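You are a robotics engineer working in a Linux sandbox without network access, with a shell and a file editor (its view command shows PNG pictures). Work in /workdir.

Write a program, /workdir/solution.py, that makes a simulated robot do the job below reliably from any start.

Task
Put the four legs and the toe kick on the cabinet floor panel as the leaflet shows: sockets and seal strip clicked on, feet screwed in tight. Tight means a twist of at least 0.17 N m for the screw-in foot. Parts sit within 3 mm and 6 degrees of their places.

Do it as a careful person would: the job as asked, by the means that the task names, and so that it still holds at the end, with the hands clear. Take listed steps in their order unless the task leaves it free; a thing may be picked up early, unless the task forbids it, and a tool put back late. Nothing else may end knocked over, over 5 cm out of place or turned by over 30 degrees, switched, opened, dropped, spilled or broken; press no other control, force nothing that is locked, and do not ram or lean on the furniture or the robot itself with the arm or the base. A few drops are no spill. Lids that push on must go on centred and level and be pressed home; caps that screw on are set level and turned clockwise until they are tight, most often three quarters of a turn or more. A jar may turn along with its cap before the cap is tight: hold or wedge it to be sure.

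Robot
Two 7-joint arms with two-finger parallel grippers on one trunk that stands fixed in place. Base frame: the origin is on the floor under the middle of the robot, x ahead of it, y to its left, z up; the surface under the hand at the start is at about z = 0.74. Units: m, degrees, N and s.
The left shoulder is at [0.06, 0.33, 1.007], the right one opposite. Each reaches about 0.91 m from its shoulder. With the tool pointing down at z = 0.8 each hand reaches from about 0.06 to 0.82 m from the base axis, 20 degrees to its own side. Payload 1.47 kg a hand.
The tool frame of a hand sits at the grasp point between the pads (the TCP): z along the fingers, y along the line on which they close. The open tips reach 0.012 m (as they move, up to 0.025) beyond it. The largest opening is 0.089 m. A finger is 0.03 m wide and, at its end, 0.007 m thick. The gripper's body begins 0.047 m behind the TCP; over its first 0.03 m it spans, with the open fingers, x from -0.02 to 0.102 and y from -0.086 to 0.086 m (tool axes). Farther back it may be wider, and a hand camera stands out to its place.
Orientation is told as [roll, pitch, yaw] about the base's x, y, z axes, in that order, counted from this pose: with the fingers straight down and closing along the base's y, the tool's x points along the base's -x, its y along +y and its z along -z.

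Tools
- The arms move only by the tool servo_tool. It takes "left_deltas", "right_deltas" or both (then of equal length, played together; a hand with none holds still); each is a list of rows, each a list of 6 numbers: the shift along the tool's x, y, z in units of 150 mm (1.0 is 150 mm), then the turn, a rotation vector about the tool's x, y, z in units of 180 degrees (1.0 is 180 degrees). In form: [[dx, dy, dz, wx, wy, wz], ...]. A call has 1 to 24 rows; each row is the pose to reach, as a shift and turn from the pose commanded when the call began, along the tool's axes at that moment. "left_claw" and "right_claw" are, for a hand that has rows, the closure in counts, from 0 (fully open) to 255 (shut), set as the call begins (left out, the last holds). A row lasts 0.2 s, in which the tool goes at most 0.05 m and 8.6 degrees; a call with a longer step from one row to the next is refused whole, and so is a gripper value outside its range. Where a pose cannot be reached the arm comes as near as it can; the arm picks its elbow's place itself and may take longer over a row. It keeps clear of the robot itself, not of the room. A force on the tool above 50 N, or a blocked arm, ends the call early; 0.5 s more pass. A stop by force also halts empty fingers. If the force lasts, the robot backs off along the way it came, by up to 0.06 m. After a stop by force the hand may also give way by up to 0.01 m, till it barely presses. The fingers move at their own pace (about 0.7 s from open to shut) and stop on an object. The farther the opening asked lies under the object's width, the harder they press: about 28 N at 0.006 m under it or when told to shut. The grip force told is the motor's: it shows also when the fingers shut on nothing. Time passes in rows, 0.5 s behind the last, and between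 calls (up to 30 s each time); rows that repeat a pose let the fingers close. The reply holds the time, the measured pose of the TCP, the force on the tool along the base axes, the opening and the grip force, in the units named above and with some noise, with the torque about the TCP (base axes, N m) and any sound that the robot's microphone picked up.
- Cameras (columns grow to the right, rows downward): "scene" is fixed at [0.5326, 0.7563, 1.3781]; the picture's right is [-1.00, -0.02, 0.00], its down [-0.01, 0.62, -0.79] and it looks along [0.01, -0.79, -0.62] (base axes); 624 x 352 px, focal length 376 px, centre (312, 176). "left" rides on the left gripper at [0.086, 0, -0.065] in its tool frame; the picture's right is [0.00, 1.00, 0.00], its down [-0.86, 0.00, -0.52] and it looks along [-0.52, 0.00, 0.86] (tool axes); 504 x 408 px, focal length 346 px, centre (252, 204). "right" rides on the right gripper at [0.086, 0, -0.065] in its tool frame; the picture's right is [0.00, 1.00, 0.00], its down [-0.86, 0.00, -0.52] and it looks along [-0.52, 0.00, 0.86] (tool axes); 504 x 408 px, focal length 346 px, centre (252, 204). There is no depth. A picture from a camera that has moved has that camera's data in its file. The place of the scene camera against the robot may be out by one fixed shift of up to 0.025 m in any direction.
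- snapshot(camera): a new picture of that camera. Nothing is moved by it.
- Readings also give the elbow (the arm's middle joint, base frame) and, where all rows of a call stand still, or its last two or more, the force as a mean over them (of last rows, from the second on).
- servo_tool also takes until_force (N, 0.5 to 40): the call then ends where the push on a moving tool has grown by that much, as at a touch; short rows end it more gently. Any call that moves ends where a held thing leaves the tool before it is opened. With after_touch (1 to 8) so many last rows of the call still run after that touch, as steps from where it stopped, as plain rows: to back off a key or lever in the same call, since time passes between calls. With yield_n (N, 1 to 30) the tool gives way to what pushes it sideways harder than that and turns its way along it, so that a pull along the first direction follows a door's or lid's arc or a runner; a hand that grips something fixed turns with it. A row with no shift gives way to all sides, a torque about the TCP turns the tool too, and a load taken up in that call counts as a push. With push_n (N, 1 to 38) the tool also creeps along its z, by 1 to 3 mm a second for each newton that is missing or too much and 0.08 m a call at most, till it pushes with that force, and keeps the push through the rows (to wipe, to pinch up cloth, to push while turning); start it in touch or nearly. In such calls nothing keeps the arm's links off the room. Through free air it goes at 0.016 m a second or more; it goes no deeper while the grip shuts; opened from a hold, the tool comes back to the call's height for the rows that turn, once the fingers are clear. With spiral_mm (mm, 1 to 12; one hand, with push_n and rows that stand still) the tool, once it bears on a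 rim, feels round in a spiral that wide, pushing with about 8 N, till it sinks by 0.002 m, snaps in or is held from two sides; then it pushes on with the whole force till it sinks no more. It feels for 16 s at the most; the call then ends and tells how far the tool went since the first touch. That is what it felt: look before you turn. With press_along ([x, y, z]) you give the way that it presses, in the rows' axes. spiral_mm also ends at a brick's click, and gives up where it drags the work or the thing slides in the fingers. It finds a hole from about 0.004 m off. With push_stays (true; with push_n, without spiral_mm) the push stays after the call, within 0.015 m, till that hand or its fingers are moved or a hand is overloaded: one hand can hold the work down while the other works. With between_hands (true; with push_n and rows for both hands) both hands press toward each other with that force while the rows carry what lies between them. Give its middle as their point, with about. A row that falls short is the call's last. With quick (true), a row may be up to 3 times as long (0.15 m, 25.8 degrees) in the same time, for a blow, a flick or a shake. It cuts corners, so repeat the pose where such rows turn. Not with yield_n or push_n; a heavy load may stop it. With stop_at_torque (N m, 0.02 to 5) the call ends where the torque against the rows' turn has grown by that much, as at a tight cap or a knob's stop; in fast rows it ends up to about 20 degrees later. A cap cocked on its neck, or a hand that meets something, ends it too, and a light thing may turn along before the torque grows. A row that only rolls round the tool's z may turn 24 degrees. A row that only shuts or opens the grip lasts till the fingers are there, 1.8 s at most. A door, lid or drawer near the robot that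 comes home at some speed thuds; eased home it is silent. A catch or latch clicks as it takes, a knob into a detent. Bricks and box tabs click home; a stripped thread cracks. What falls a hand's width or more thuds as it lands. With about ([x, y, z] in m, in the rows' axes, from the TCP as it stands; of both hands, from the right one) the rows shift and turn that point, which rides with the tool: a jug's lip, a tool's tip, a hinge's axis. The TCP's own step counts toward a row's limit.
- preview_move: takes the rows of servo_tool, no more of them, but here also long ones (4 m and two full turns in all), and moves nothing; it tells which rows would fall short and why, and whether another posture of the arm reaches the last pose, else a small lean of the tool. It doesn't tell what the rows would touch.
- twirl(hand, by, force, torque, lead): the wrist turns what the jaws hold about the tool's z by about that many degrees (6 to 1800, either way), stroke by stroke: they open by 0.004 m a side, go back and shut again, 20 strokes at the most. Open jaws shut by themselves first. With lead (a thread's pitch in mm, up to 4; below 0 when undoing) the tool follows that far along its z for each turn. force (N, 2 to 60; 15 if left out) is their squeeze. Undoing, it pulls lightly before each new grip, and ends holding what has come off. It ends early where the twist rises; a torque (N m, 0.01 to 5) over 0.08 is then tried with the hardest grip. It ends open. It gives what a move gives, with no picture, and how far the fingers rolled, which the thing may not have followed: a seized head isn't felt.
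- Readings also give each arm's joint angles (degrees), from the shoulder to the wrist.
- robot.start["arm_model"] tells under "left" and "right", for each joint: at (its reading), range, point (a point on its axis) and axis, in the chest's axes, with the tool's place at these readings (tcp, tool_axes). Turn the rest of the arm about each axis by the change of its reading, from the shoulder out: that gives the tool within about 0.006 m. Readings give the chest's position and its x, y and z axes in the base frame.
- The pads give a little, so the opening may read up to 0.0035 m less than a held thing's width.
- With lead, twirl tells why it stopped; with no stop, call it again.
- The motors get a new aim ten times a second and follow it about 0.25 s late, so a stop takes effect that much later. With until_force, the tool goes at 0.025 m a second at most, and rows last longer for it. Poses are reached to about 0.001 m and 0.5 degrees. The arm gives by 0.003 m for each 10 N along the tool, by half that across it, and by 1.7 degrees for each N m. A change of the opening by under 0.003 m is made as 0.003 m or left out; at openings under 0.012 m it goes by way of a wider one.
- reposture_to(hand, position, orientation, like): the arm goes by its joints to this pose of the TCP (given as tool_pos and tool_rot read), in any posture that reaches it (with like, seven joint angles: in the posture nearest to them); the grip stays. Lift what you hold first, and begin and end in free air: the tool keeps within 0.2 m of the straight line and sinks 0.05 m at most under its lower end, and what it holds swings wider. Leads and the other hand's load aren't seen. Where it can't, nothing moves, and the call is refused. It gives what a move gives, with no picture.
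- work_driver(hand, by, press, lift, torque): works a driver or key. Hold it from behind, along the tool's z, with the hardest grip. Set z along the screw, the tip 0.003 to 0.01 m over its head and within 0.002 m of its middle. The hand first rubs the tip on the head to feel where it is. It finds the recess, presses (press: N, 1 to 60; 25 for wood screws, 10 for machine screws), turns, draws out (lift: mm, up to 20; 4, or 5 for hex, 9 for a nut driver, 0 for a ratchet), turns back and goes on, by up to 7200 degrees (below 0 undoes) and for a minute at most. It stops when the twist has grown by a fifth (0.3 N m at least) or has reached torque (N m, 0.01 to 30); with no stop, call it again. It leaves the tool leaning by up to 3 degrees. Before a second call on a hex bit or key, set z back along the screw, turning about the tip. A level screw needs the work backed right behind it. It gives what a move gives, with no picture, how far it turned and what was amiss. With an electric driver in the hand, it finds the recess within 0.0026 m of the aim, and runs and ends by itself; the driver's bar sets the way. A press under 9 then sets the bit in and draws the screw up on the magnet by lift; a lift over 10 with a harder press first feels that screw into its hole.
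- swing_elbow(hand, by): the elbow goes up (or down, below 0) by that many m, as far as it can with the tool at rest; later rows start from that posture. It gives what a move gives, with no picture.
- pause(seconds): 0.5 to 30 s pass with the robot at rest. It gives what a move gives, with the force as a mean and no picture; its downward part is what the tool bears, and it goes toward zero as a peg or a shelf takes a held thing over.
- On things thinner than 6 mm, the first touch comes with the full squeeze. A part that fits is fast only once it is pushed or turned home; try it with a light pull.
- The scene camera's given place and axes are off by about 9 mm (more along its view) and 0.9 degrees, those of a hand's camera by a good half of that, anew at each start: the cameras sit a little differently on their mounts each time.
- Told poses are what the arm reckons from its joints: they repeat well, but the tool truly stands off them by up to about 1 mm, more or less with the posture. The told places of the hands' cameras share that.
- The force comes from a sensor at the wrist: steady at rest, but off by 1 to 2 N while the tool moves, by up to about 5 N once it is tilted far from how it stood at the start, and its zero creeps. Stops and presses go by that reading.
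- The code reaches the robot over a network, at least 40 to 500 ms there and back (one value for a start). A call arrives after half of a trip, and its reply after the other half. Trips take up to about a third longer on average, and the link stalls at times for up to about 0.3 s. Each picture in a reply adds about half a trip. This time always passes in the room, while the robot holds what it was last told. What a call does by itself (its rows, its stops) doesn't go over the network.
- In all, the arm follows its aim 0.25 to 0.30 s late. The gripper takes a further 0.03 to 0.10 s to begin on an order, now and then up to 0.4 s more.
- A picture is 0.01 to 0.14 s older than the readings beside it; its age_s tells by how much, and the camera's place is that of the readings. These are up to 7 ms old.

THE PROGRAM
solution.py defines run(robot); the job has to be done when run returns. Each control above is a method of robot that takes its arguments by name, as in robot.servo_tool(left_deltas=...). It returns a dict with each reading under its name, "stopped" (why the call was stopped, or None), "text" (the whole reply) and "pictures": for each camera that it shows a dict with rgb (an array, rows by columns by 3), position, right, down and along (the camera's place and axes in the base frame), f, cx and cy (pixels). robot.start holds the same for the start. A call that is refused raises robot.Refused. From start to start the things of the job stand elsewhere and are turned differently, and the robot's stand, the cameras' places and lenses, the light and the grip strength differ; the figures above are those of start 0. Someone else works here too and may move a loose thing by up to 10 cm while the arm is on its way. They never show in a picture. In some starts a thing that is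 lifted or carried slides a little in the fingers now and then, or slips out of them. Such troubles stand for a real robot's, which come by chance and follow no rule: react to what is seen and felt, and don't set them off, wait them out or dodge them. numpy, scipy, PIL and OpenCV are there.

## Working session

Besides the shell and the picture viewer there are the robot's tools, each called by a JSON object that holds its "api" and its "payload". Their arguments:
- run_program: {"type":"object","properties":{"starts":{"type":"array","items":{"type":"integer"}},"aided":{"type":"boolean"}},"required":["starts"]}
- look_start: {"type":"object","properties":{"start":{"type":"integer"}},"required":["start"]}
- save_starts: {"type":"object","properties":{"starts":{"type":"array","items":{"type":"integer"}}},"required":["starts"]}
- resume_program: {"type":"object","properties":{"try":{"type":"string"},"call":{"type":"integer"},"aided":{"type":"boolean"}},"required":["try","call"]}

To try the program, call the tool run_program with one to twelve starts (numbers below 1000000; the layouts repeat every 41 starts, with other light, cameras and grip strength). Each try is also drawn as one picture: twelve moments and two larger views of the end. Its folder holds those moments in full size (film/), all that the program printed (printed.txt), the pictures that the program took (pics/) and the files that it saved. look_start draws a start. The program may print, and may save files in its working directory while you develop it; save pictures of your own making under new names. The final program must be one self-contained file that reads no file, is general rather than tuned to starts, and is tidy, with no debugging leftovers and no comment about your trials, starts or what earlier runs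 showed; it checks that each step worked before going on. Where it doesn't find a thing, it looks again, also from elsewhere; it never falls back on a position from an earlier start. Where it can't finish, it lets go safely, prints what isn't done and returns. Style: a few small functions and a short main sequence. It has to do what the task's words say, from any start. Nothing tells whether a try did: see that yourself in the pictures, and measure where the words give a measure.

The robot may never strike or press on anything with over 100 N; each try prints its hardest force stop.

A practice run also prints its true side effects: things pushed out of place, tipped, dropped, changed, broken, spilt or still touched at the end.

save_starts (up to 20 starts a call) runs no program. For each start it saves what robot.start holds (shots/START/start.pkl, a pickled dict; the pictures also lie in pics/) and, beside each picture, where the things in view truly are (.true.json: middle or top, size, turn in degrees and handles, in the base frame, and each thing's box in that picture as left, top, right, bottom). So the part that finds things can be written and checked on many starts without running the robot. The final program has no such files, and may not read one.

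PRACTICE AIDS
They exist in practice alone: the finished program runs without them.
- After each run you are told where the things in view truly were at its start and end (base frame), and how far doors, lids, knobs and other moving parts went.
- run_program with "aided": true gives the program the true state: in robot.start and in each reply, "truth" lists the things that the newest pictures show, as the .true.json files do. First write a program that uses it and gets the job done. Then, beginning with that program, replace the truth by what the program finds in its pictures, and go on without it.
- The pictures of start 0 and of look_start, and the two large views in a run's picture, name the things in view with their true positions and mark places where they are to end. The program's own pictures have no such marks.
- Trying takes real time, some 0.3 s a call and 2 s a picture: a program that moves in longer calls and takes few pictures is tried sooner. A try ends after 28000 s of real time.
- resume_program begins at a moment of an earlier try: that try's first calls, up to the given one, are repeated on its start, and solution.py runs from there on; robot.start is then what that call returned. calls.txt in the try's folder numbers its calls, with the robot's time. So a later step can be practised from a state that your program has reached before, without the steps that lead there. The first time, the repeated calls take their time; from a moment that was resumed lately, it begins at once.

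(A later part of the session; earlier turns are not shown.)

```bash
cd /workdir; cat src/i_steps.py src/z_main.py; cat dev/build.sh dev/resume.sh dev/proxy.py dev/lg.sh dev/v.py dev/tile.py; ls dev runs
```

```text
# ---------------------------------------------------------------- handling the parts

def pick(job, arm, part, hold):
    kind = part.kind
    measure_loose(job, part, [job.look(arm, drawn_back(part.pose @ hold))])
    tool = part.pose @ hold
    arm.move(raised(tool, kind.depth + 0.01), opening=kind.width + SPREAD)
    if arm.move(tool, step=0.005, until_force=6):
        raise Trouble(f"the fingers met something on the way down to the {kind.name}")
    arm.move(tool)
    arm.set_fingers(0.0)
    if abs(arm.opening - kind.width) > 0.005:
        raise Trouble(f"the fingers shut to {arm.opening:.3f} m on the {kind.name}")
    job.loose.remove(part)
    arm.held = part.moved(inv(arm.tool))
    arm.held.pose[1, 3] = 0.0
    arm.move(arm.within_reach(raised(arm.order, 0.025)), step=0.008)


def gap(arm, goal):
    """How far the held part is above its goal."""
    return arm.load().pose[2, 3] - goal[2, 3]


def lead_in(arm, goal):
    """Lower the held part into its mate; where it catches, turn it a little under a light push."""
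    kind = arm.held.kind
    tool = goal @ inv(arm.held.pose)
    arm.move(raised(tool, kind.entry + 0.004), step=0.015)
    arm.move(raised(tool, kind.entry + 0.002))
    arm.move(raised(tool, kind.inside - 0.003), step=0.0015, until_force=3)
    LOG.note("off", desc(inv(goal) @ arm.load().pose))  # dev
    for turn in (0.0, kind.play, -2 * kind.play):
        if gap(arm, goal) < kind.inside:
            break
        arm.bear(8.0)
        if turn:
            arm.turn(goal[:3, 3], turn, kind.play / 6, stop_at_torque=0.2)
        LOG.note("off", desc(inv(goal) @ arm.load().pose))  # dev
    return gap(arm, goal) < kind.inside


def push_home(arm, goal):
    """Push the held part down, step by step, till it clicks or is at its place."""
    kind = arm.held.kind
    if gap(arm, goal) > 0.008:
        arm.move(raised(arm.order, 0.002 - gap(arm, goal)), step=0.004, until_force=6)
    for _ in range(16):
        firm = arm.force[2] > {"loose": 1.5, "snug": 10.0, "clicks": 37.0}[kind.fits]
        if arm.sounds or arm.force[2] > 37.0 or gap(arm, goal) < (0.003 if firm else -0.008):
            break
        arm.bear(arm.force[2] + (3.0 if kind.fits == "loose" else 6.0))
    LOG.note("off", desc(inv(goal) @ arm.load().pose), "F %.0f" % arm.force[2])  # dev
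    arm.relax()


def seat(job, arm, place, hold):
    """Put the held part in its place; where it does not go in, try round about, then look again."""
    kind = arm.held.kind
    for radius in (0.002, 0.0012, 0.003):
        view = job.look(arm, drawn_back(job.panel @ place @ hold))
        measure_held(arm, view)
        place = min(turned_places(kind, place),
                    key=lambda turned: abs(wrap(yaw_of(job.panel @ turned) - yaw_of(arm.load().pose))))
        hold = inv(arm.held.pose)
        goal = measure_goal(job, arm, view, place)
        arm.move(raised(goal @ hold, kind.entry + 0.012))
        arm.sounds.clear()
        for x, y in [(0.0, 0.0), *circle(np.full(6, radius))]:
            if lead_in(arm, goal @ pose(x, y)):
                push_home(arm, goal)
                return place
            arm.move(raised(arm.tool, 0.006), step=0.005)
    raise Trouble(f"the {kind.name} does not go in")


def release(arm):
    part, arm.held = arm.load(), None
    arm.set_fingers(min(OPEN, part.kind.width + SPREAD))
    arm.move(arm.within_reach(raised(arm.order, part.kind.depth + 0.008)), step=0.01)
    return part


def check(job, arm, kind, place, tool):
    """Look at a part in its place and note how it sits."""
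    view = job.look(arm, drawn_back(tool))
    others = job.things()
    part = Part(kind, place)
    job.mounted.append(part)
    panel = measure_panel(job, arm, view)
    frame, support = best_fit(part, [panel @ place], [view], (0.002, 0.002, 0.001, 0.5, 0.5, 3), others)
    frame = inv(panel) @ frame
    LOG.note("check", kind.name, desc(inv(place) @ frame), round(support, 2))  # dev
    LOG.draw(view, [Part(kind, panel @ frame)], others, "check %.2f" % support)  # dev
    if support < 0.35 or distance(frame, place) > 0.003:
        raise Trouble(f"the {kind.name} does not sit in its place")
    if kind in (CLIPS, FEET, KICKS):
        part.pose = frame


def mount_one(job, kind):
    ways = [way for place in job.vacant(kind) if (way := best_way(job, kind, place))[0] < np.inf]
    if not ways:
        raise Trouble(f"no {kind.name} is found that can be taken")
    _, arm, part, hold, place = max(ways, key=lambda way: way[0])
    LOG.note("=====", kind.name, arm.side, "cost %.1f" % _, desc(part.pose), "->", desc(place), "lean", round(tilt_of(hold @ DOWN)))  # dev
    pick(job, arm, part, hold)
    place = seat(job, arm, place, hold)
    tool = arm.tool
    release(arm)
    check(job, arm, kind, place, tool)
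    if kind is FEET:
        tighten(job, job.mounted[-1])


PITCH = 0.005


def screw_stance(job, foot):
    """The arm and the lean that allow the widest strokes, and how far these go to each side."""
    options = []
    for arm, lean in itertools.product(job.arms, LEANS):
        easy = arm.easy_yaw(foot[:3, 3])
        span = 0
        while span < 120 and arm.stretch(pose(*foot[:3, 3]) @ grip(FEET, easy + span + 20, 0.0, lean)) < STRETCH - 0.008:
            span += 4
        options.append((span - 6 * lean + 10 * (arm is job.busy) - 500 * (span < 30), arm, lean, span))
    return max(options, key=lambda option: option[0])[1:]


def tighten(job, foot):
    """Screw the foot in, stroke by stroke."""
    arm, lean, span = screw_stance(job, job.panel @ foot.pose)
    LOG.note("----- screw", arm.side, lean, span)  # dev
    easy = arm.easy_yaw((job.panel @ foot.pose)[:3, 3])
    view = job.look(arm, drawn_back(pose(*(job.panel @ foot.pose)[:3, 3]) @ grip(FEET, easy + span, 0.0, lean)))
    top = pose(*(measure_panel(job, arm, view) @ foot.pose)[:3, 3])
    hold = grip(FEET, easy + span, 0.0, lean)
    arm.move(raised(top @ hold, 0.025), opening=FEET.width + SPREAD)

    for _ in range(1800 // (2 * span) + 1):
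        arm.move(top @ hold)
        arm.move(top @ hold)
        arm.set_fingers(0.0)
        start = arm.tool
        stopped = arm.turn(top[:3, 3], -2 * span, 8.0, PITCH * 2 * span / 360, stop_at_torque=0.12)
        for _ in range(10 if stopped else 0):
            if arm.torque[2] > 0.25:
                break
            arm.turn(top[:3, 3], -3.0, 1.0)
        tight = arm.torque[2] > 0.25
        top = raised(top, arm.tool[2, 3] - start[2, 3] + 0.0003 * arm.force[2])
        arm.set_fingers(FEET.width + SPREAD)
        if tight:
            break
    arm.move(arm.within_reach(raised(arm.order, 0.025)))
    LOG.note("top", desc(inv(job.panel) @ top))  # dev
    job.mounted.remove(foot)
    check(job, arm, FEET, pose(*foot.pose[:2, 3], 0.101, yaw_of(foot.pose)), arm.tool)


def run(robot):
    robot = Logged(robot)  # dev
    job = LOG.resume(Job, robot)  # dev
    if job.panel is None:  # dev
        set_up(job)
    troubles = 0
    for kind in KINDS:
        while job.vacant(kind) and troubles < 3:
            LOG.save(job)  # dev
            try:
                mount_one(job, kind)
            except Trouble as trouble:
                print("Trouble:", trouble)
                LOG.note("TROUBLE", trouble)  # dev
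                troubles += 1
                arm = job.busy
                if arm.held and arm.opening > 0.005:
                    troubles = 9
                    break
                arm.held = None
                arm.set_fingers(min(OPEN, arm.opening + SPREAD))
                arm.move(raised(arm.order, 0.04))
                survey(job, job.arms[kind in (TUBES, FEET, STRIPS)])
    job.go(job.busy, raised(job.busy.order, 0.03))
#!/bin/bash
# build.sh [main file]: development build with logging; build.sh final: the tidy program
cd /workdir
if [ "$1" = final ]; then cat src/[a-z]_*.py | grep -v '  # dev$' > solution.py
else cat src/[a-y]_*.py dev/proxy.py ${1:-src/z_main.py} > solution.py; fi
python3 -m py_compile solution.py && wc -l solution.py
#!/bin/bash
# resume.sh rundir n [main]: build a development program that goes on from a saved state
cd /workdir; dev/build.sh $3
python3 -c "
import sys
print('RESUME = (%s, %r)' % ('$2', open('runs/$1/state_$2.pkl','rb').read()))" >> solution.py

# ---------------------------------------------------------------- dev logging
class Logged:
    KEYS = ('tool_pos', 'tool_rot', 'contact_force', 'ft_torque', 'grip_width', 'joint angles')
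    def __init__(self, robot):
        self._r = robot; self.start = robot.start; self.Refused = robot.Refused
        self.n = 0; self.f = open('log.txt', 'w')
        global LOG
        LOG = self
    def note(self, *a):
        with np.printoptions(precision=4, suppress=True, linewidth=250):
            print('#', *a, file=self.f, flush=True)
    def save(self, job):
        import pickle
        st = dict(panel=job.panel, busy=job.arms.index(job.busy), mounts=[a.mount for a in job.arms],
                  mounted=[(KINDS.index(p.kind), p.pose) for p in job.mounted], loose=[(KINDS.index(p.kind), p.pose) for p in job.loose])
        pickle.dump(st, open(f'state_{self.n}.pkl', 'wb')); self.note('STATE', self.n)
    def resume(self, Job, robot):
        import pickle
        job = Job(robot)
        if 'RESUME' in globals():
            self.n, blob = RESUME; st = pickle.loads(blob)
            job.panel = st['panel']; job.busy = job.arms[st['busy']]
            for a, m in zip(job.arms, st['mounts']): a.mount = m
            job.mounted = [Part(KINDS[k], f) for k, f in st['mounted']]; job.loose = [Part(KINDS[k], f) for k, f in st['loose']]
        return job
    def draw(self, v, things, others=(), txt=''):
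        im = (255 * (v.rgb / 255) ** 0.6).astype(np.uint8)
        e = np.vstack([t.edges(v.eye) for t in things]); e = e[v.shows(e[:, :3], (*things, *others))]
        px = v.project(e[:, :3])
        c = (px.max(0) + px.min(0)) / 2 if len(px) else np.array([252, 204]); h = max(np.ptp(px, axis=0).max() / 2 + 25, 50) if len(px) else 250
        S = 400; k = S / (2 * h); A = np.array([[k, 0, S / 2 - k * c[0]], [0, k, S / 2 - k * c[1]]])
        out = cv2.warpAffine(im, A, (S, S), flags=cv2.INTER_CUBIC)
        for p in px @ A[:, :2].T + A[:, 2]: cv2.circle(out, (int(round(p[0] * 8)), int(round(p[1] * 8))), 7, (255, 0, 0), -1, cv2.LINE_AA, 3)
        cv2.putText(out, f'{self.n} {txt}', (3, 14), 0, 0.5, (255, 255, 0), 1, cv2.LINE_AA)
        self.k = self.__dict__.get('k', 0) + 1
        cv2.imwrite(f'fit_{self.n:04d}_{self.k:03d}_{txt.split()[0]}.jpg', out[..., ::-1])
    def __getattr__(self, name):
        fn = getattr(self._r, name)
        def call(**kw):
            try:
                r = fn(**kw)
            except Exception as e:
                self.note('REFUSED', name, e); raise
            self.n += 1
            args = ','.join(f"{k}={len(v) if k.endswith('deltas') else (np.round(v, 3).tolist() if isinstance(v, (list, float)) else v)}" for k, v in kw.items())
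            s = f"{self.n} {name} {args}"
            sides = [h for h in ('left', 'right') if h + '_deltas' in kw or kw.get('hand') == h] or (['left', 'right'] if name == 'pause' else [])
            if 't' in r:
                s += f" t={r['t']}"
                for h in sides:
                    s += ' | ' + ' '.join(str(r.get(h + '_' + k)).replace(' ', '') for k in self.KEYS)
            extra = [l for l in r['text'].split('\n') if not l.startswith(('t:', 'left_', 'right_', 'chest', 'taken')) and 'joints allow' not in l]
            if extra: s += ' >> ' + ' / '.join(extra)
            s = s.replace('the force on the tool changed by as much as was asked', 'TOUCH').replace("the commanded pose now lies on the row's line, as far along as the tool got", 'cmd=line').replace('the commanded pose is now the measured one', 'cmd=meas').replace('it sank and bears again, or is held from two sides', 'SANK').replace(' (left hand)', '').replace(' (right hand)', '').replace('stopped in row', 'row')
            s = s.replace("the commanded pose now lies on the row's line, as far along as the tool got", 'cmd=line').replace('the commanded pose now lies on the rows line, as far along as the tool got', 'cmd=line')
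            print(s, file=self.f, flush=True)
            return r
        return call


def desc(T):
    e = Rotation.from_matrix(T[:3, :3]).as_euler('xyz', degrees=True)
    return '[%.1f %.1f %.1f | %.1f %.1f %.1f]' % (*1000 * T[:3, 3], *e)


#!/bin/bash
# lg.sh run [from [to]]
d=$(ls -d /workdir/runs/$1* | head -1)
awk -v a=${2:-0} -v b=${3:-100000} '/^[0-9]/{n=$1} n>=a && n<=b' $d/log.txt | grep -v "^[0-9]* snapshot" | sed "s/servo_tool //; s/_deltas//; s/'//g; s/left/L/g; s/right/R/g" | if [ -z "$J" ]; then sed -E 's/ \[[-0-9.]+(,[-0-9.]+){6}\]//g'; else cat; fi | cut -c1-${W:-330}
import sys,json,pickle,glob,time; sys.path.insert(0,'/workdir/dev')
from PIL import Image, ImageDraw
import u
class LOG:
    note=staticmethod(print); draw=staticmethod(lambda *a: None)
for f in sorted(glob.glob('/workdir/src/[a-y]_*.py')): exec(compile(open(f).read(),f,'exec'))
np.set_printoptions(precision=4,suppress=True,linewidth=200)
M0={'left':twist(np.array([4.783,-1.135,3.95])/1000,np.radians([0.173,-0.024,-0.098])),'right':twist(np.array([-1.217,2.272,5.897])/1000,np.radians([0.245,0.04,0.152]))}
NOM=np.eye(4);NOM[:3,:3]=np.array([[0,-0.8565,-0.5162],[1,0,0],[0,-0.5162,0.8565]]);NOM[:3,3]=[0.0868,0,-0.0655]
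def V(f,w=0.0888,mount=None):
    p=u.load(f if f.startswith('/') else '/workdir/runs/'+f); side='left' if 'left' in f else 'right'
    v=View(p,M0[side] if mount is None else mount); v.tool=v.told@inv(NOM); v.blockers=fingers(v.tool,w); return v
def show(v,things,others=(),box=None,sc=3,gamma=0.6,blk=False,txt=''):
    im=(255*(v.rgb/255)**gamma).astype(np.uint8)
    e=np.vstack([t.edges(v.eye) for t in things]); e=e[v.shows(e[:,:3],(*things,*others))]
    px=v.project(e[:,:3])
    if blk: px=np.vstack([px]+[v.project(t.edges(v.eye)[:,:3]) for t in v.blockers])
    if box is None:
        c=(px.max(0)+px.min(0))/2 if len(px) else np.array([252,204]); h=max(np.ptp(px,axis=0).max()/2+12,30) if len(px) else 200
    else: c,h=np.array(box[:2]),box[2]
    S=480; k=S/(2*h)
    A=np.array([[k,0,S/2-k*c[0]],[0,k,S/2-k*c[1]]])
    out=cv2.warpAffine(im,A,(S,S),flags=cv2.INTER_CUBIC)
    for p in px@A[:,:2].T+A[:,2]:
        if abs(p).max()<2000: cv2.circle(out,(int(round(p[0]*8)),int(round(p[1]*8))),9,(255,0,0),-1,cv2.LINE_AA,3)
    cv2.putText(out,txt,(3,14),0,0.45,(255,255,0),1,cv2.LINE_AA)
    return out
def save(ims,cols=4,scale=1):
    ims=list(ims)
    while len(ims)%cols: ims.append(ims[0]*0)
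    M=np.vstack([np.hstack(ims[i:i+cols]) for i in range(0,len(ims),cols)])
    if scale!=1: M=cv2.resize(M,None,fx=scale,fy=scale,interpolation=cv2.INTER_AREA)
    Image.fromarray(M).save('/workdir/dev/m.png')
def desc(T):
    e=Rotation.from_matrix(T[:3,:3]).as_euler('xyz',degrees=True)
    return '[%.4f %.4f %.4f | %.1f %.1f %.2f]'%(*T[:3,3],*e)
import sys, numpy as np
from PIL import Image, ImageDraw
# usage: tile.py cols scale [r] files...
cols=int(sys.argv[1]); sc=float(sys.argv[2]); fs=sys.argv[3:]
rot=False
if fs[0]=='r': rot=True; fs=fs[1:]
ims=[]
for f in fs:
    im=Image.open(f).convert('RGB')
    if rot: im=im.rotate(180)
    im=im.resize((int(im.width*sc),int(im.height*sc)),Image.BICUBIC)
    ImageDraw.Draw(im).text((4,4),f.split('/')[-1],fill=(255,255,0))
    ims.append(im)
W=max(i.width for i in ims);H=max(i.height for i in ims)
rows=(len(ims)+cols-1)//cols
M=Image.new('RGB',(W*cols,H*rows))
for k,im in enumerate(ims): M.paste(im,((k%cols)*W,(k//cols)*H))
M.save('/workdir/dev/m.png')
dev:
ba.py
build.sh
exp_common.py
exp_main.py
ins.py
lg.sh
lib0.py
lib1.py
m.png
mont.py
proxy.py
reach.py
resume.sh
short_main.py
survey_main.py
sv.py
t1.py
t2.py
t3.py
t4.py
t5.py
t6.py
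t7.py
t8.py
t9.py
tile.py
truth.py
u.py
v.py

runs:
002_start1
004_start0
005_start0
006_start0
007_start0
008_start0
009_start0
010_start14
011_start1
011_start13
011_start16
011_start20
011_start22
011_start27
011_start29
011_start3
011_start6
011_start9
012_start0
012_start1
012_start20
013_start0
014_start0
014_start1
014_start20
015_start0
015_start1
015_start20
015_start3
015_start6
015_start9
016_start20
017_start0
018_start20
019_start1
019_start10
019_start12
019_start13
019_start15
019_start16
019_start2
019_start22
019_start4
019_start5
019_start7
019_start8
```

View /workdir/start0/pics/000_scene.png

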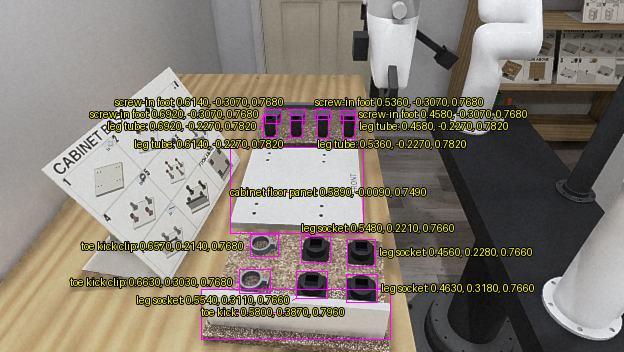

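```bash
cd /workdir; ls runs/019_start8 | head -30; ls runs/019_start8/film; grep -n "=====" runs/019_start8/log.txt | cut -c1-150; cat dev/u.py; cat dev/truth.py
```

```text
calls.txt
film
film.png
fit_0066_001_loose.jpg
fit_0074_002_held.jpg
fit_0074_003_panel.jpg
fit_0094_004_panel.jpg
fit_0094_005_check.jpg
fit_0099_006_loose.jpg
fit_0107_007_held.jpg
fit_0107_008_panel.jpg
fit_0125_009_panel.jpg
fit_0125_010_check.jpg
fit_0128_011_loose.jpg
fit_0137_012_held.jpg
fit_0137_013_panel.jpg
fit_0171_014_panel.jpg
fit_0171_015_check.jpg
fit_0175_016_loose.jpg
fit_0183_017_held.jpg
fit_0183_018_panel.jpg
fit_0200_019_panel.jpg
fit_0200_020_check.jpg
fit_0203_021_loose.jpg
fit_0211_022_held.jpg
fit_0211_023_panel.jpg
fit_0229_024_panel.jpg
fit_0229_025_check.jpg
fit_0234_026_loose.jpg
fit_0242_027_held.jpg
00_0s.png
01_39s.png
02_104s.png
03_155s.png
04_245s.png
05_340s.png
06_526s.png
07_721s.png
08_895s.png
09_1049s.png
10_1301s.png
11_1470s.png
95:# ===== socket right cost 2.2 [512.9 231.5 782.7 | 0.0 0.0 -85.9] -> [105.0 100.0 24.0 | 0.0 0.0 0.0] lean 7
137:# ===== socket left cost 1.5 [604.7 237.8 782.9 | 0.0 0.0 -85.9] -> [-105.0 100.0 24.0 | 0.0 0.0 0.0] lean 7
177:# ===== socket left cost 0.1 [506.6 321.3 782.5 | 0.0 0.0 -86.2] -> [-105.0 -55.0 24.0 | 0.0 0.0 180.0] lean 0
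241:# ===== socket left cost 0.0 [598.7 327.6 782.9 | 0.0 0.0 -86.1] -> [105.0 -55.0 24.0 | 0.0 0.0 0.0] lean 0
280:# ===== tube left cost 2.0 [507.3 -225.6 819.3 | 0.0 0.0 180.0] -> [-105.0 100.0 79.0 | 0.0 0.0 0.0] lean 14
322:# ===== tube right cost 0.8 [585.8 -226.0 820.0 | 0.0 0.0 180.0] -> [105.0 100.0 79.0 | 0.0 0.0 180.0] lean 0
364:# ===== tube right cost 0.3 [664.1 -225.8 819.9 | 0.0 0.0 180.0] -> [-105.0 -55.0 79.0 | 0.0 0.0 90.0] lean 0
400:# ===== tube right cost 1.2 [742.4 -225.8 819.6 | 0.0 0.0 180.0] -> [105.0 -55.0 79.0 | 0.0 0.0 180.0] lean 0
440:# ===== clip left cost 1.2 [719.3 245.7 775.3 | -0.0 0.0 -86.6] -> [105.0 -55.0 40.0 | 0.0 0.0 0.0] lean 0
477:# ===== clip left cost 2.0 [713.2 335.4 775.3 | -0.0 0.0 -86.4] -> [-105.0 -55.0 40.0 | 0.0 0.0 0.0] lean 0
512:# ===== foot left cost 3.7 [506.8 -305.7 790.4 | -0.0 -0.0 17.4] -> [-105.0 100.0 117.0 | 0.0 0.0 -150.0] lean 21
617:# ===== foot right cost 1.3 [663.6 -305.1 790.4 | -0.0 0.0 16.8] -> [105.0 100.0 117.0 | 0.0 0.0 90.0] lean 0
716:# ===== foot right cost 0.7 [584.8 -306.0 790.2 | -0.0 -0.0 16.6] -> [-105.0 -55.0 117.0 | 0.0 0.0 -60.0] lean 0
805:# ===== foot right cost 0.7 [742.8 -305.4 790.9 | -0.0 0.0 11.6] -> [105.0 -55.0 117.0 | 0.0 0.0 120.0] lean 0
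895:# ===== toe kick left cost 1.0 [613.1 410.0 843.3 | -0.0 0.0 -176.2] -> [0.0 -97.7 96.0 | 0.0 0.0 0.0] lean 0
1002:# ===== seal strip right cost 1.0 [625.4 -389.2 781.7 | -0.0 -0.0 180.0] -> [0.0 -97.7 100.0 | 0.0 0.0 0.0] lean 0
import json, numpy as np, cv2
from PIL import Image
def load(f):
    f=f.replace('.png','').replace('.json','')
    d=json.load(open(f+'.json'))
    d={k:(np.array(v) if isinstance(v,list) else v) for k,v in d.items()}
    d['rgb']=np.array(Image.open(f+'.png').convert('RGB'))
    return d
def ray(c,u,v):
    d=c['along']+c['right']*(u-c['cx'])/c['f']+c['down']*(v-c['cy'])/c['f']
    return d/np.linalg.norm(d)
def proj(c,P):
    d=np.asarray(P,float)-c['position']; z=d@c['along']
    return np.stack([c['cx']+c['f']*(d@c['right'])/z, c['cy']+c['f']*(d@c['down'])/z],-1)
def onz(c,u,v,z):
    d=ray(c,u,v); return c['position']+d*(z-c['position'][2])/d[2]
def tri(obs):
    A=np.zeros((3,3));b=np.zeros(3)
    for c,u,v in obs:
        d=ray(c,u,v);M=np.eye(3)-np.outer(d,d);A+=M;b+=M@c['position']
    P=np.linalg.solve(A,b)
    return P,max(np.linalg.norm(proj(c,P)-[u,v]) for c,u,v in obs)
import json,glob,numpy as np
def things(n):
    out={}
    for f in glob.glob(f'/workdir/shots/{n}/pics/*.true.json'):
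        for t in json.load(open(f))['things']:
            out[(t['name'],tuple(t['centre']))]=t
    return list(out.values())
```

```bash
cd /workdir; n=$(grep -n "===== toe" runs/019_start2/log.txt | head -1 | cut -d: -f1); tail -n +$n runs/019_start2/log.txt | grep -v "^[0-9]* snapshot" | sed "s/servo_tool //; s/_deltas//; s/'//g; s/left/L/g; s/right/R/g" | sed -E 's/ \[[-0-9.]+(,[-0-9.]+){6}\]//g' | cut -c1-200
```

```text
# ===== toe kick L cost 1.1 [527.1 477.8 845.1 | 0.0 0.0 173.2] -> [0.0 -97.7 96.0 | 0.0 0.0 0.0] lean 0
664 R=17 t=1286.0 | [0.299,-0.4778,1.0361] [-0.3,-0.2,-179.9] [0.1,0.0,-0.2] [-0.02,0.01,0.0] 0.0888
665 reposture_to hand=R,position=[0.3, -0.479, 1.037],orientation=[0.0, 0.0, 180.0],like=[0.0, -30.0, 0.0, 130.0, 0.0, 70.0, 0.0] t=1287.3 | [0.2999,-0.4783,1.0372] [0.2,0.0,-179.9] [0.1,-0.4,-0.1] [0
666 L_claw=0,L=10 t=1290.2 | [0.5619,0.4735,0.9338] [0.0,-0.2,173.3] [-0.1,-0.4,-0.1] [0.06,-0.03,0.0] 0.0888
667 pause seconds=0.5 t=1291.5 | [0.562,0.4736,0.9338] [-0.1,-0.1,173.3] [-0.1,-0.5,0.0] [0.08,-0.03,0.0] 0.0888 | [0.2998,-0.4781,1.037] [0.2,0.0,-179.9] [0.3,-0.2,-0.4] [0.0,0.05,0.01] 0.0888
# loose toe kick [-1.6 -0.1 0.2 | 0.0 0.0 0.2] 0.67
669 L_claw=168,L=2 t=1293.2 | [0.5642,0.4743,0.8807] [-0.2,0.2,173.3] [0.2,-0.6,0.8] [0.1,0.01,0.01] 0.03
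670 until_force=6,L=10 t=1296.1 | [0.5636,0.4738,0.8341] [-0.2,0.2,173.4] [0.0,-0.7,0.2] [0.12,-0.02,0.01] 0.03
671 L=1 t=1297.2 | [0.564,0.4739,0.8345] [0.0,-0.2,173.4] [-0.3,-0.5,0.0] [0.07,-0.05,0.0] 0.03
672 L_claw=254,L=1 t=1298.6 | [0.5638,0.4738,0.8343] [0.0,-0.3,173.3] [-0.3,-0.5,0.1] [0.07,-0.09,-0.03] 0.0133
673 L=4 t=1301.0 | [0.5639,0.474,0.8595] [0.0,-0.1,173.4] [-0.1,-0.7,-0.1] [0.09,-0.12,0.0] 0.0127
674 L=17 t=1305.2 | [0.4425,0.0995,0.9473] [-0.1,-0.2,-89.7] [0.4,-0.3,-2.6] [0.15,0.06,0.0] 0.0127
675 pause seconds=0.5 t=1306.5 | [0.4429,0.1002,0.946] [-0.2,-0.1,-89.7] [-0.1,-0.5,-2.8] [0.15,0.0,0.01] 0.0127 | [0.2999,-0.4782,1.037] [0.2,0.0,-179.9] [-0.1,-0.1,-0.1] [-0.01,-0.01,0.0] 0.0888
# held-wide 0.52 0.83 [0.7 -0.3 -20.7 | -0.6 3.4 0.1]
# held toe kick in tool [-36.2 -0.0 13.6 | 0.6 3.1 -0.1] moved [0.9 -0.0 -24.4 | -0.6 2.8 -0.1] 0.83
# panel [538.5 66.5 759.3 | -0.0 0.0 -88.9] 0.76
677 L=1 t=1311.2 | [0.4405,0.1004,0.9037] [0.5,-3.3,-88.8] [0.0,-0.5,-2.5] [0.19,-0.01,0.01] 0.0127
678 L=1 t=1312.2 | [0.4408,0.1014,0.8955] [0.5,-3.2,-89.2] [-0.2,-0.5,-2.5] [0.2,0.05,0.03] 0.0127
679 L=1 t=1313.3 | [0.4405,0.1014,0.8933] [0.6,-3.2,-89.2] [0.1,-0.7,-2.6] [0.21,0.06,0.02] 0.0127
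680 until_force=3,L=9 t=1316.0 | [0.4401,0.1016,0.8807] [0.5,-3.0,-88.9] [-0.4,-0.7,-2.8] [0.2,0.06,-0.07] 0.0127
# off [-0.1 0.1 13.7 | -0.1 0.1 0.2]
681 until_force=6,L=3 t=1317.5 | [0.4402,0.1011,0.8701] [0.5,-2.6,-88.8] [-0.5,-0.2,-0.9] [0.41,0.06,0.01] 0.0127
682 L=3 t=1318.9 | [0.4403,0.1011,0.8701] [0.7,-2.9,-88.8] [-0.4,-0.9,4.6] [0.32,0.04,-0.02] 0.0127
683 L=3 t=1320.3 | [0.4405,0.1012,0.87] [0.9,-3.1,-88.8] [-0.8,-0.2,10.7] [0.3,0.16,-0.05] 0.0127
684 L=3 t=1321.8 | [0.4405,0.1013,0.8699] [1.1,-3.3,-88.8] [-0.9,-0.2,15.1] [0.27,0.11,-0.04] 0.0133
685 L=3 t=1323.2 | [0.4405,0.1014,0.8698] [1.4,-3.5,-88.8] [-1.9,0.4,21.2] [0.22,0.1,-0.03] 0.0133
686 L=4 t=1324.8 | [0.4404,0.1014,0.8697] [1.7,-3.8,-88.8] [-2.0,0.7,25.6] [0.15,0.11,-0.01] 0.0133
687 L=4 t=1326.4 | [0.4396,0.1015,0.868] [2.0,-4.1,-88.8] [0.2,-1.8,27.3] [0.04,0.04,0.02] 0.0133
# off [0.2 0.0 1.7 | 1.4 -1.0 0.4] F 30
688 L=5 t=1328.3 | [0.4388,0.1017,0.8678] [2.0,-4.2,-88.9] [-0.2,-1.0,-1.7] [0.26,0.01,0.03] 0.0133
689 L_claw=168,L=1 t=1329.5 | [0.4402,0.1012,0.8679] [2.0,-4.2,-88.9] [-0.2,-0.1,0.3] [0.03,-0.05,0.01] 0.0308
690 L=5 t=1331.3 | [0.4391,0.1016,0.9122] [2.1,-4.3,-88.8] [0.2,-0.2,0.1] [0.05,0.03,0.0] 0.0308
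691 L_claw=0,L=4 t=1332.9 | [0.4355,0.1088,0.9676] [2.1,-4.3,-88.8] [-0.2,-0.9,0.3] [0.14,-0.04,0.01] 0.0884
692 pause seconds=0.5 t=1334.2 | [0.4354,0.1085,0.9673] [2.0,-4.2,-88.9] [-0.3,-0.4,0.1] [0.07,-0.06,0.01] 0.0884 | [0.2998,-0.4782,1.037] [0.2,0.0,-179.9] [-0.1,0.0,0.0] [-0.03,-0.01,0.0] 0.0888
# panel [538.6 66.1 758.8 | -0.1 0.0 -88.8] 0.72
# check toe kick [-0.2 0.2 0.3 | -0.1 0.1 0.2] 0.84
# STATE 693
# ===== seal strip R cost 1.0 [523.6 -339.9 780.1 | 0.0 0.0 179.5] -> [0.0 -97.7 100.0 | 0.0 0.0 0.0] lean 0
694 L=15 t=1338.8 | [0.2997,0.4788,1.0351] [0.1,0.3,-179.9] [0.0,-0.7,0.2] [0.11,-0.01,0.01] 0.0884
695 reposture_to hand=L,position=[0.3, 0.479, 1.037],orientation=[0.0, 0.0, 180.0],like=[0.0, -30.0, 0.0, 130.0, 0.0, 70.0, 0.0] t=1340.4 | [0.2996,0.4782,1.0365] [0.0,0.0,-179.9] [-0.1,-0.4,0.3] [0.0
696 R_claw=0,R=10 t=1343.2 | [0.5242,-0.3394,0.8893] [-0.1,0.1,179.6] [0.2,-0.1,0.1] [-0.02,0.03,0.0] 0.0888
697 pause seconds=0.5 t=1344.5 | [0.2998,0.4779,1.0369] [0.0,0.0,-179.9] [0.1,-0.6,0.6] [0.09,0.01,0.01] 0.0884 | [0.524,-0.3404,0.8883] [-0.1,0.0,179.6] [-0.1,-0.2,-0.5] [0.01,-0.01,0.01] 0.0888
# loose seal strip [1.0 0.2 -0.1 | 0.0 -0.0 0.0] 0.83
699 R_claw=151,R=2 t=1346.7 | [0.5224,-0.3398,0.8147] [-0.1,0.1,179.5] [-0.1,0.0,-0.3] [-0.03,-0.01,0.0] 0.0364
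700 until_force=6,R=6 t=1348.7 | [0.5221,-0.3404,0.7879] [-0.1,0.1,179.5] [-0.1,0.0,0.3] [-0.02,-0.02,0.01] 0.0364
701 R=1 t=1349.8 | [0.5222,-0.3404,0.7883] [-0.1,0.1,179.5] [0.1,-0.1,0.6] [-0.02,0.01,0.01] 0.0364
702 R_claw=254,R=1 t=1351.2 | [0.5227,-0.3401,0.7884] [-0.1,-0.3,179.5] [0.0,-0.3,0.7] [0.0,0.18,0.03] 0.0175
703 R=4 t=1352.8 | [0.5225,-0.3399,0.8126] [-0.1,-0.1,179.5] [0.0,-0.3,-0.7] [0.04,0.01,0.0] 0.0175
704 R=17 t=1357.0 | [0.4416,0.0643,0.9666] [-0.1,0.1,-88.8] [0.0,-0.5,-0.4] [0.06,-0.01,0.01] 0.0175
705 pause seconds=0.5 t=1358.3 | [0.2997,0.478,1.0369] [0.0,0.0,-179.9] [-0.1,-0.3,0.0] [0.04,-0.03,0.0] 0.0884 | [0.4415,0.064,0.9665] [-0.1,0.1,-88.9] [0.1,-0.3,-0.2] [0.01,0.01,0.0] 0.0175
# held seal strip in tool [-0.1 -0.6 9.4 | -0.1 -0.2 0.1] moved [0.0 -0.6 -1.0 | 0.0 -0.5 -0.2] 0.76
# panel [538.8 65.0 759.6 | -0.0 -0.0 -89.3] 0.69
# mate [-0.0 0.0 0.0 | 0.0 0.0 0.0] 0.0
707 R=2 t=1360.4 | [0.4415,0.064,0.8895] [-0.1,0.1,-89.3] [-0.2,-0.3,-0.3] [0.0,-0.03,0.0] 0.0175
708 R=1 t=1361.4 | [0.4421,0.0635,0.8818] [-0.1,0.1,-89.4] [0.0,-0.4,-0.4] [0.03,0.0,0.01] 0.0175
709 R=1 t=1362.4 | [0.4415,0.0646,0.8806] [-0.1,0.1,-89.4] [0.2,-0.3,-0.3] [0.03,0.03,0.0] 0.0175
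710 until_force=3,R=7 t=1364.6 | [0.4422,0.0644,0.8698] [-0.1,0.1,-89.3] [0.0,0.1,-0.2] [-0.03,-0.01,0.04] 0.0175
# off [-0.2 0.3 0.8 | 0.0 -0.1 -0.1]
711 R=3 t=1366.1 | [0.4415,0.0642,0.8689] [0.2,-0.1,-89.2] [0.8,0.3,2.8] [-0.33,-0.06,0.06] 0.0175
712 R=3 t=1367.5 | [0.4416,0.064,0.8689] [0.1,-0.1,-89.2] [0.0,1.1,6.5] [-0.43,0.02,0.04] 0.0175
713 R=3 t=1368.9 | [0.4418,0.0641,0.8688] [0.3,0.0,-89.2] [-0.5,-0.5,13.1] [-0.47,0.13,0.03] 0.0175
714 R=3 t=1370.3 | [0.4415,0.0645,0.8686] [0.6,0.2,-89.2] [0.1,-0.6,16.7] [-0.47,0.06,0.03] 0.0175
715 R=3 t=1371.8 | [0.4417,0.0644,0.868] [0.7,0.6,-89.1] [0.4,0.9,20.4] [-0.29,0.04,-0.19] 0.0175
716 R=3 t=1373.2 | [0.4419,0.0644,0.8668] [0.8,0.7,-89.0] [0.4,-0.9,25.0] [-0.26,0.06,0.01] 0.0175
717 R=3 t=1374.6 | [0.4418,0.0644,0.8667] [0.9,0.9,-89.0] [-0.1,-1.8,28.9] [-0.24,0.11,0.01] 0.0175
718 R=3 t=1376.1 | [0.4422,0.0644,0.8665] [1.1,1.3,-89.0] [-1.0,-2.7,34.3] [-0.14,0.15,0.01] 0.0175
719 R=4 t=1377.7 | [0.4416,0.0643,0.8663] [1.4,1.7,-88.9] [0.4,0.5,37.1] [-0.03,0.13,-0.01] 0.0175
# off [-0.4 -0.0 -2.7 | 1.5 1.5 0.3] F 37
720 R=7 t=1379.9 | [0.4414,0.064,0.8664] [1.5,1.8,-88.9] [0.4,-0.2,0.2] [0.06,0.05,-0.01] 0.0175
721 R_claw=151,R=1 t=1381.1 | [0.4415,0.064,0.8663] [1.5,1.8,-88.9] [0.2,0.0,-0.3] [-0.03,0.04,0.0] 0.0364
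722 R=3 t=1382.6 | [0.4412,0.0636,0.8916] [1.5,1.8,-88.9] [-0.1,-0.3,-0.2] [0.02,-0.01,0.0] 0.0364
723 R_claw=0,R=4 t=1384.2 | [0.4387,0.0607,0.9664] [1.5,1.8,-88.7] [0.6,-0.1,0.0] [-0.01,0.08,0.0] 0.0888
724 pause seconds=0.5 t=1385.5 | [0.2999,0.4779,1.0369] [0.0,0.0,-179.9] [-0.2,-0.6,0.1] [0.09,-0.04,0.0] 0.0884 | [0.4388,0.0607,0.9661] [1.5,1.7,-88.7] [0.5,0.2,-0.3] [-0.04,0.08,0.0] 0.0888
# panel [538.9 65.0 759.3 | 0.0 0.0 -89.4] 0.65
# check seal strip [-1.0 0.5 -0.7 | -0.0 0.3 -0.3] 0.72
726 R=3 t=1387.6 | [0.4388,0.0607,0.9967] [1.5,1.8,-88.7] [0.0,-0.3,0.0] [0.02,0.0,0.0] 0.0888
```

```bash
cd /workdir; fs=""; for s in 1 2 4 7 8 10; do d=runs/019_start$s; n=$(awk '/===== toe/{f=1} f&&/^[0-9]+ snapshot/{k++; if(k==2){print $1; exit}}' $d/log.txt); echo $s $n; grep -c snap\  $d/log.txt; fs="$fs $(ls $d/pics/*$n*.png 2>/dev/null | head -1)"; done; ls runs/019_start1/pics | tail -5; grep -n "snapshot" runs/019_start1/log.txt | tail -3; grep -m3 "heard" runs/019_start1/log.txt | cut -c1-300; for s in 1 2 4 5 7 8 10 12 13 15 16 22; do echo $s $(grep -c "heard.*snap" runs/019_start$s/log.txt); done; echo $fs
```

```text
1 859
0
2 676
0
4 651
0
7 774
0
8 696
0
10 664
0
949_right.png
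957_right.json
957_right.png
977_right.json
977_right.png
1144:882 snapshot camera=right
1153:890 snapshot camera=right
1178:910 snapshot camera=right
93 servo_tool right_deltas=3 t=193.0 | [0.7347,-0.1079,0.7887] [1.8,15.0,-119.6] [4.6,1.5,27.0] [0.1,0.06,0.06] 0.0423 [-13.9,63.2,47.9,72.1,-41.9,50.1,-25.4] >> heard: snap
249 servo_tool left_deltas=3 t=481.1 | [0.7334,0.1038,0.7899] [0.7,8.9,-179.8] [2.7,-0.7,23.8] [0.05,-0.02,0.04] 0.0423 [20.0,53.6,-1.4,68.5,-1.5,49.2,20.3] >> heard: snap
277 servo_tool left_deltas=3 t=531.4 | [0.5817,-0.1062,0.7892] [-0.9,0.2,90.5] [4.7,-3.3,15.7] [0.07,0.32,-0.04] 0.0423 [29.2,54.6,17.7,66.8,-17.0,60.2,-41.4] >> heard: snap
1 4
2 4
4 5
5 2
7 4
8 4
10 5
12 4
13 5
15 4
16 5
22 5
runs/019_start1/pics/859_right.png
```

```bash
cd /workdir; fs=""; for s in 1 2 4 7 8 10; do d=runs/019_start$s; k=$(awk '/^[0-9]+ snapshot/{k++} /===== toe/{print k+2; exit}' $d/log.txt); f=$(ls $d/pics/*.png | grep -v "/000_" | sort -V | sed -n ${k}p); fs="$fs $f"; done; echo $fs; python3 dev/tile.py 3 1 $fs; n=$(grep -n "===== toe" runs/019_start7/log.txt | head -1 | cut -d: -f1); tail -n +$n runs/019_start7/log.txt | head -40 | grep -v "^[0-9]* snapshot" | sed "s/servo_tool //; s/_deltas//; s/'//g; s/left/L/g; s/right/R/g" | sed -E 's/ \[[-0-9.]+(,[-0-9.]+){6}\]//g' | cut -c1-170
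```

```text
runs/019_start1/pics/925_left.png runs/019_start2/pics/736_left.png runs/019_start4/pics/708_left.png runs/019_start7/pics/834_left.png runs/019_start8/pics/755_left.png runs/019_start10/pics/722_left.png
# ===== toe kick L cost 1.1 [621.8 420.8 844.8 | -0.0 -0.0 178.9] -> [0.0 -97.7 96.0 | 0.0 0.0 0.0] lean 0
762 R=14 t=1274.2 | [0.2989,-0.4775,1.0378] [0.0,0.0,179.8] [0.0,0.0,0.1] [0.0,-0.02,0.0] 0.0888
763 reposture_to hand=R,position=[0.3, -0.479, 1.037],orientation=[0.0, 0.0, 180.0],like=[0.0, -30.0, 0.0, 130.0, 0.0, 70.0, 0.0] t=1275.3 | [0.2997,-0.4786,1.0373] [0.0,
764 L_claw=0,L=12 t=1279.1 | [0.6563,0.4203,0.9333] [0.0,0.1,178.9] [0.1,0.3,-0.2] [-0.06,-0.01,0.02] 0.0888
765 pause seconds=0.5 t=1280.2 | [0.6563,0.4203,0.9335] [0.0,0.1,178.9] [0.3,0.1,0.1] [-0.02,0.02,0.02] 0.0888 | [0.3001,-0.4781,1.0372] [0.0,0.0,179.9] [-0.4,0.0,0.0] [-
# loose toe kick [-1.2 -1.1 0.2 | 0.0 0.0 0.3] 0.59
767 L_claw=168,L=2 t=1282.8 | [0.658,0.4209,0.8812] [-0.2,0.1,178.9] [0.1,0.4,-0.2] [-0.08,-0.01,0.03] 0.0299
768 until_force=6,L=10 t=1285.4 | [0.6583,0.4208,0.834] [-0.1,0.0,179.4] [-0.1,0.3,-0.1] [-0.06,-0.03,0.04] 0.0299
769 L=1 t=1286.2 | [0.6583,0.421,0.8341] [-0.2,0.0,179.4] [0.0,0.4,-0.1] [-0.07,0.0,0.04] 0.0299
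770 L_claw=254,L=1 t=1287.5 | [0.6576,0.421,0.8341] [0.1,-0.4,179.0] [-1.5,-1.2,0.6] [-0.17,0.1,-0.08] 0.0131
771 L=4 t=1288.9 | [0.6584,0.4218,0.8591] [-0.1,0.1,179.2] [0.2,0.3,-2.9] [-0.05,-0.07,0.02] 0.0131
772 L=17 t=1293.7 | [0.5405,0.0421,0.9476] [0.1,-0.1,-89.9] [0.2,0.5,-3.1] [0.01,0.02,0.03] 0.0129
773 pause seconds=0.5 t=1294.8 | [0.5403,0.042,0.9475] [0.1,-0.1,-90.0] [0.1,0.7,-2.9] [-0.03,0.0,0.03] 0.0129 | [0.3001,-0.4783,1.037] [0.0,0.0,179.9] [-0.2,0.0,0.2] [0.
# held-wide 0.57 0.74 [-1.1 0.1 2.6 | -0.1 -1.2 0.0]
# held toe kick in tool [-34.0 -0.7 -14.6 | 0.3 -0.5 -0.1] moved [-0.7 -0.7 3.8 | -0.2 -0.9 -0.1] 0.74
# panel [635.0 7.8 759.1 | 0.0 0.0 -89.6] 0.64
775 L=2 t=1299.1 | [0.5384,0.0418,0.8784] [0.5,0.4,-89.9] [0.4,0.4,-3.1] [0.03,0.05,0.03] 0.0129
776 L=1 t=1300.7 | [0.5381,0.0411,0.8696] [0.4,0.0,-89.6] [-0.4,1.4,-0.3] [-0.29,0.05,-0.06] 0.0129
777 L=1 t=1301.5 | [0.538,0.0412,0.8687] [0.4,-0.2,-89.6] [-1.4,1.4,2.3] [-0.38,0.11,-0.08] 0.0129
778 until_force=3,L=9 t=1302.8 | [0.5377,0.0413,0.8682] [0.3,-0.2,-89.6] [0.4,0.3,-2.1] [-0.08,0.05,0.01] 0.0129 >> row 3: TOUCH; cmd=line
# off [-0.3 -0.1 27.8 | -0.0 -0.7 0.1]
779 L=4 t=1304.2 | [0.5374,0.0421,0.8655] [0.3,-0.2,-89.7] [-0.3,1.3,1.3] [-0.46,0.04,-0.08] 0.0131
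# off [-1.1 -0.5 25.1 | -0.0 -0.7 -0.0]
780 L=3 t=1305.5 | [0.5363,0.0425,0.8634] [0.4,-0.2,-89.5] [0.6,1.6,1.3] [-0.43,-0.04,0.07] 0.0129
781 stop_at_torque=0.2,L=6 t=1307.3 | [0.536,0.0422,0.8629] [0.4,-0.1,-89.2] [-0.7,1.2,1.2] [-0.4,0.06,-0.11] 0.0129
# off [-1.2 -1.6 22.5 | 0.1 -0.6 0.5]
782 L=3 t=1308.6 | [0.5351,0.0427,0.8611] [0.6,-0.2,-89.1] [1.1,0.2,1.3] [-0.5,-0.08,-0.04] 0.0129
783 stop_at_torque=0.2,L=12 t=1312.0 | [0.5356,0.0429,0.8599] [0.4,0.6,-90.5] [0.5,0.1,-2.9] [0.06,0.04,0.04] 0.0129
# off [-1.7 -2.8 19.1 | 0.1 0.1 -0.8]
784 L=2 t=1313.0 | [0.5352,0.0432,0.8659] [0.4,0.6,-90.5] [0.4,0.1,-3.0] [0.06,0.04,0.03] 0.0129
785 L=1 t=1314.1 | [0.5376,0.0395,0.8682] [0.3,0.3,-89.7] [-0.1,0.3,-3.2] [0.03,0.0,0.04] 0.0129
786 L=1 t=1315.0 | [0.5381,0.0388,0.8672] [0.2,0.4,-89.6] [-1.1,0.3,-3.0] [0.07,0.04,0.1] 0.0129
787 until_force=3,L=9 t=1316.8 | [0.5378,0.0389,0.8625] [0.3,0.1,-89.8] [0.1,0.3,-2.3] [-0.06,0.04,0.0] 0.0129 >> row 6: TOUCH; cmd=line
# off [0.2 -0.1 22.0 | -0.0 -0.4 -0.1]
788 L=4 t=1318.3 | [0.5371,0.0396,0.8599] [0.4,-0.2,-89.8] [0.2,0.7,1.0] [-0.54,0.0,0.0] 0.0129
# off [-0.6 -0.9 19.5 | 0.1 -0.7 -0.1]
789 L=3 t=1319.5 | [0.5368,0.0405,0.857] [0.4,-0.1,-89.7] [0.2,1.2,1.3] [-0.49,-0.01,0.03] 0.0129
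790 stop_at_torque=0.2,L=6 t=1321.7 | [0.5367,0.0402,0.8568] [0.5,0.0,-89.4] [0.2,0.8,0.5] [-0.39,0.03,-0.07] 0.0129
```

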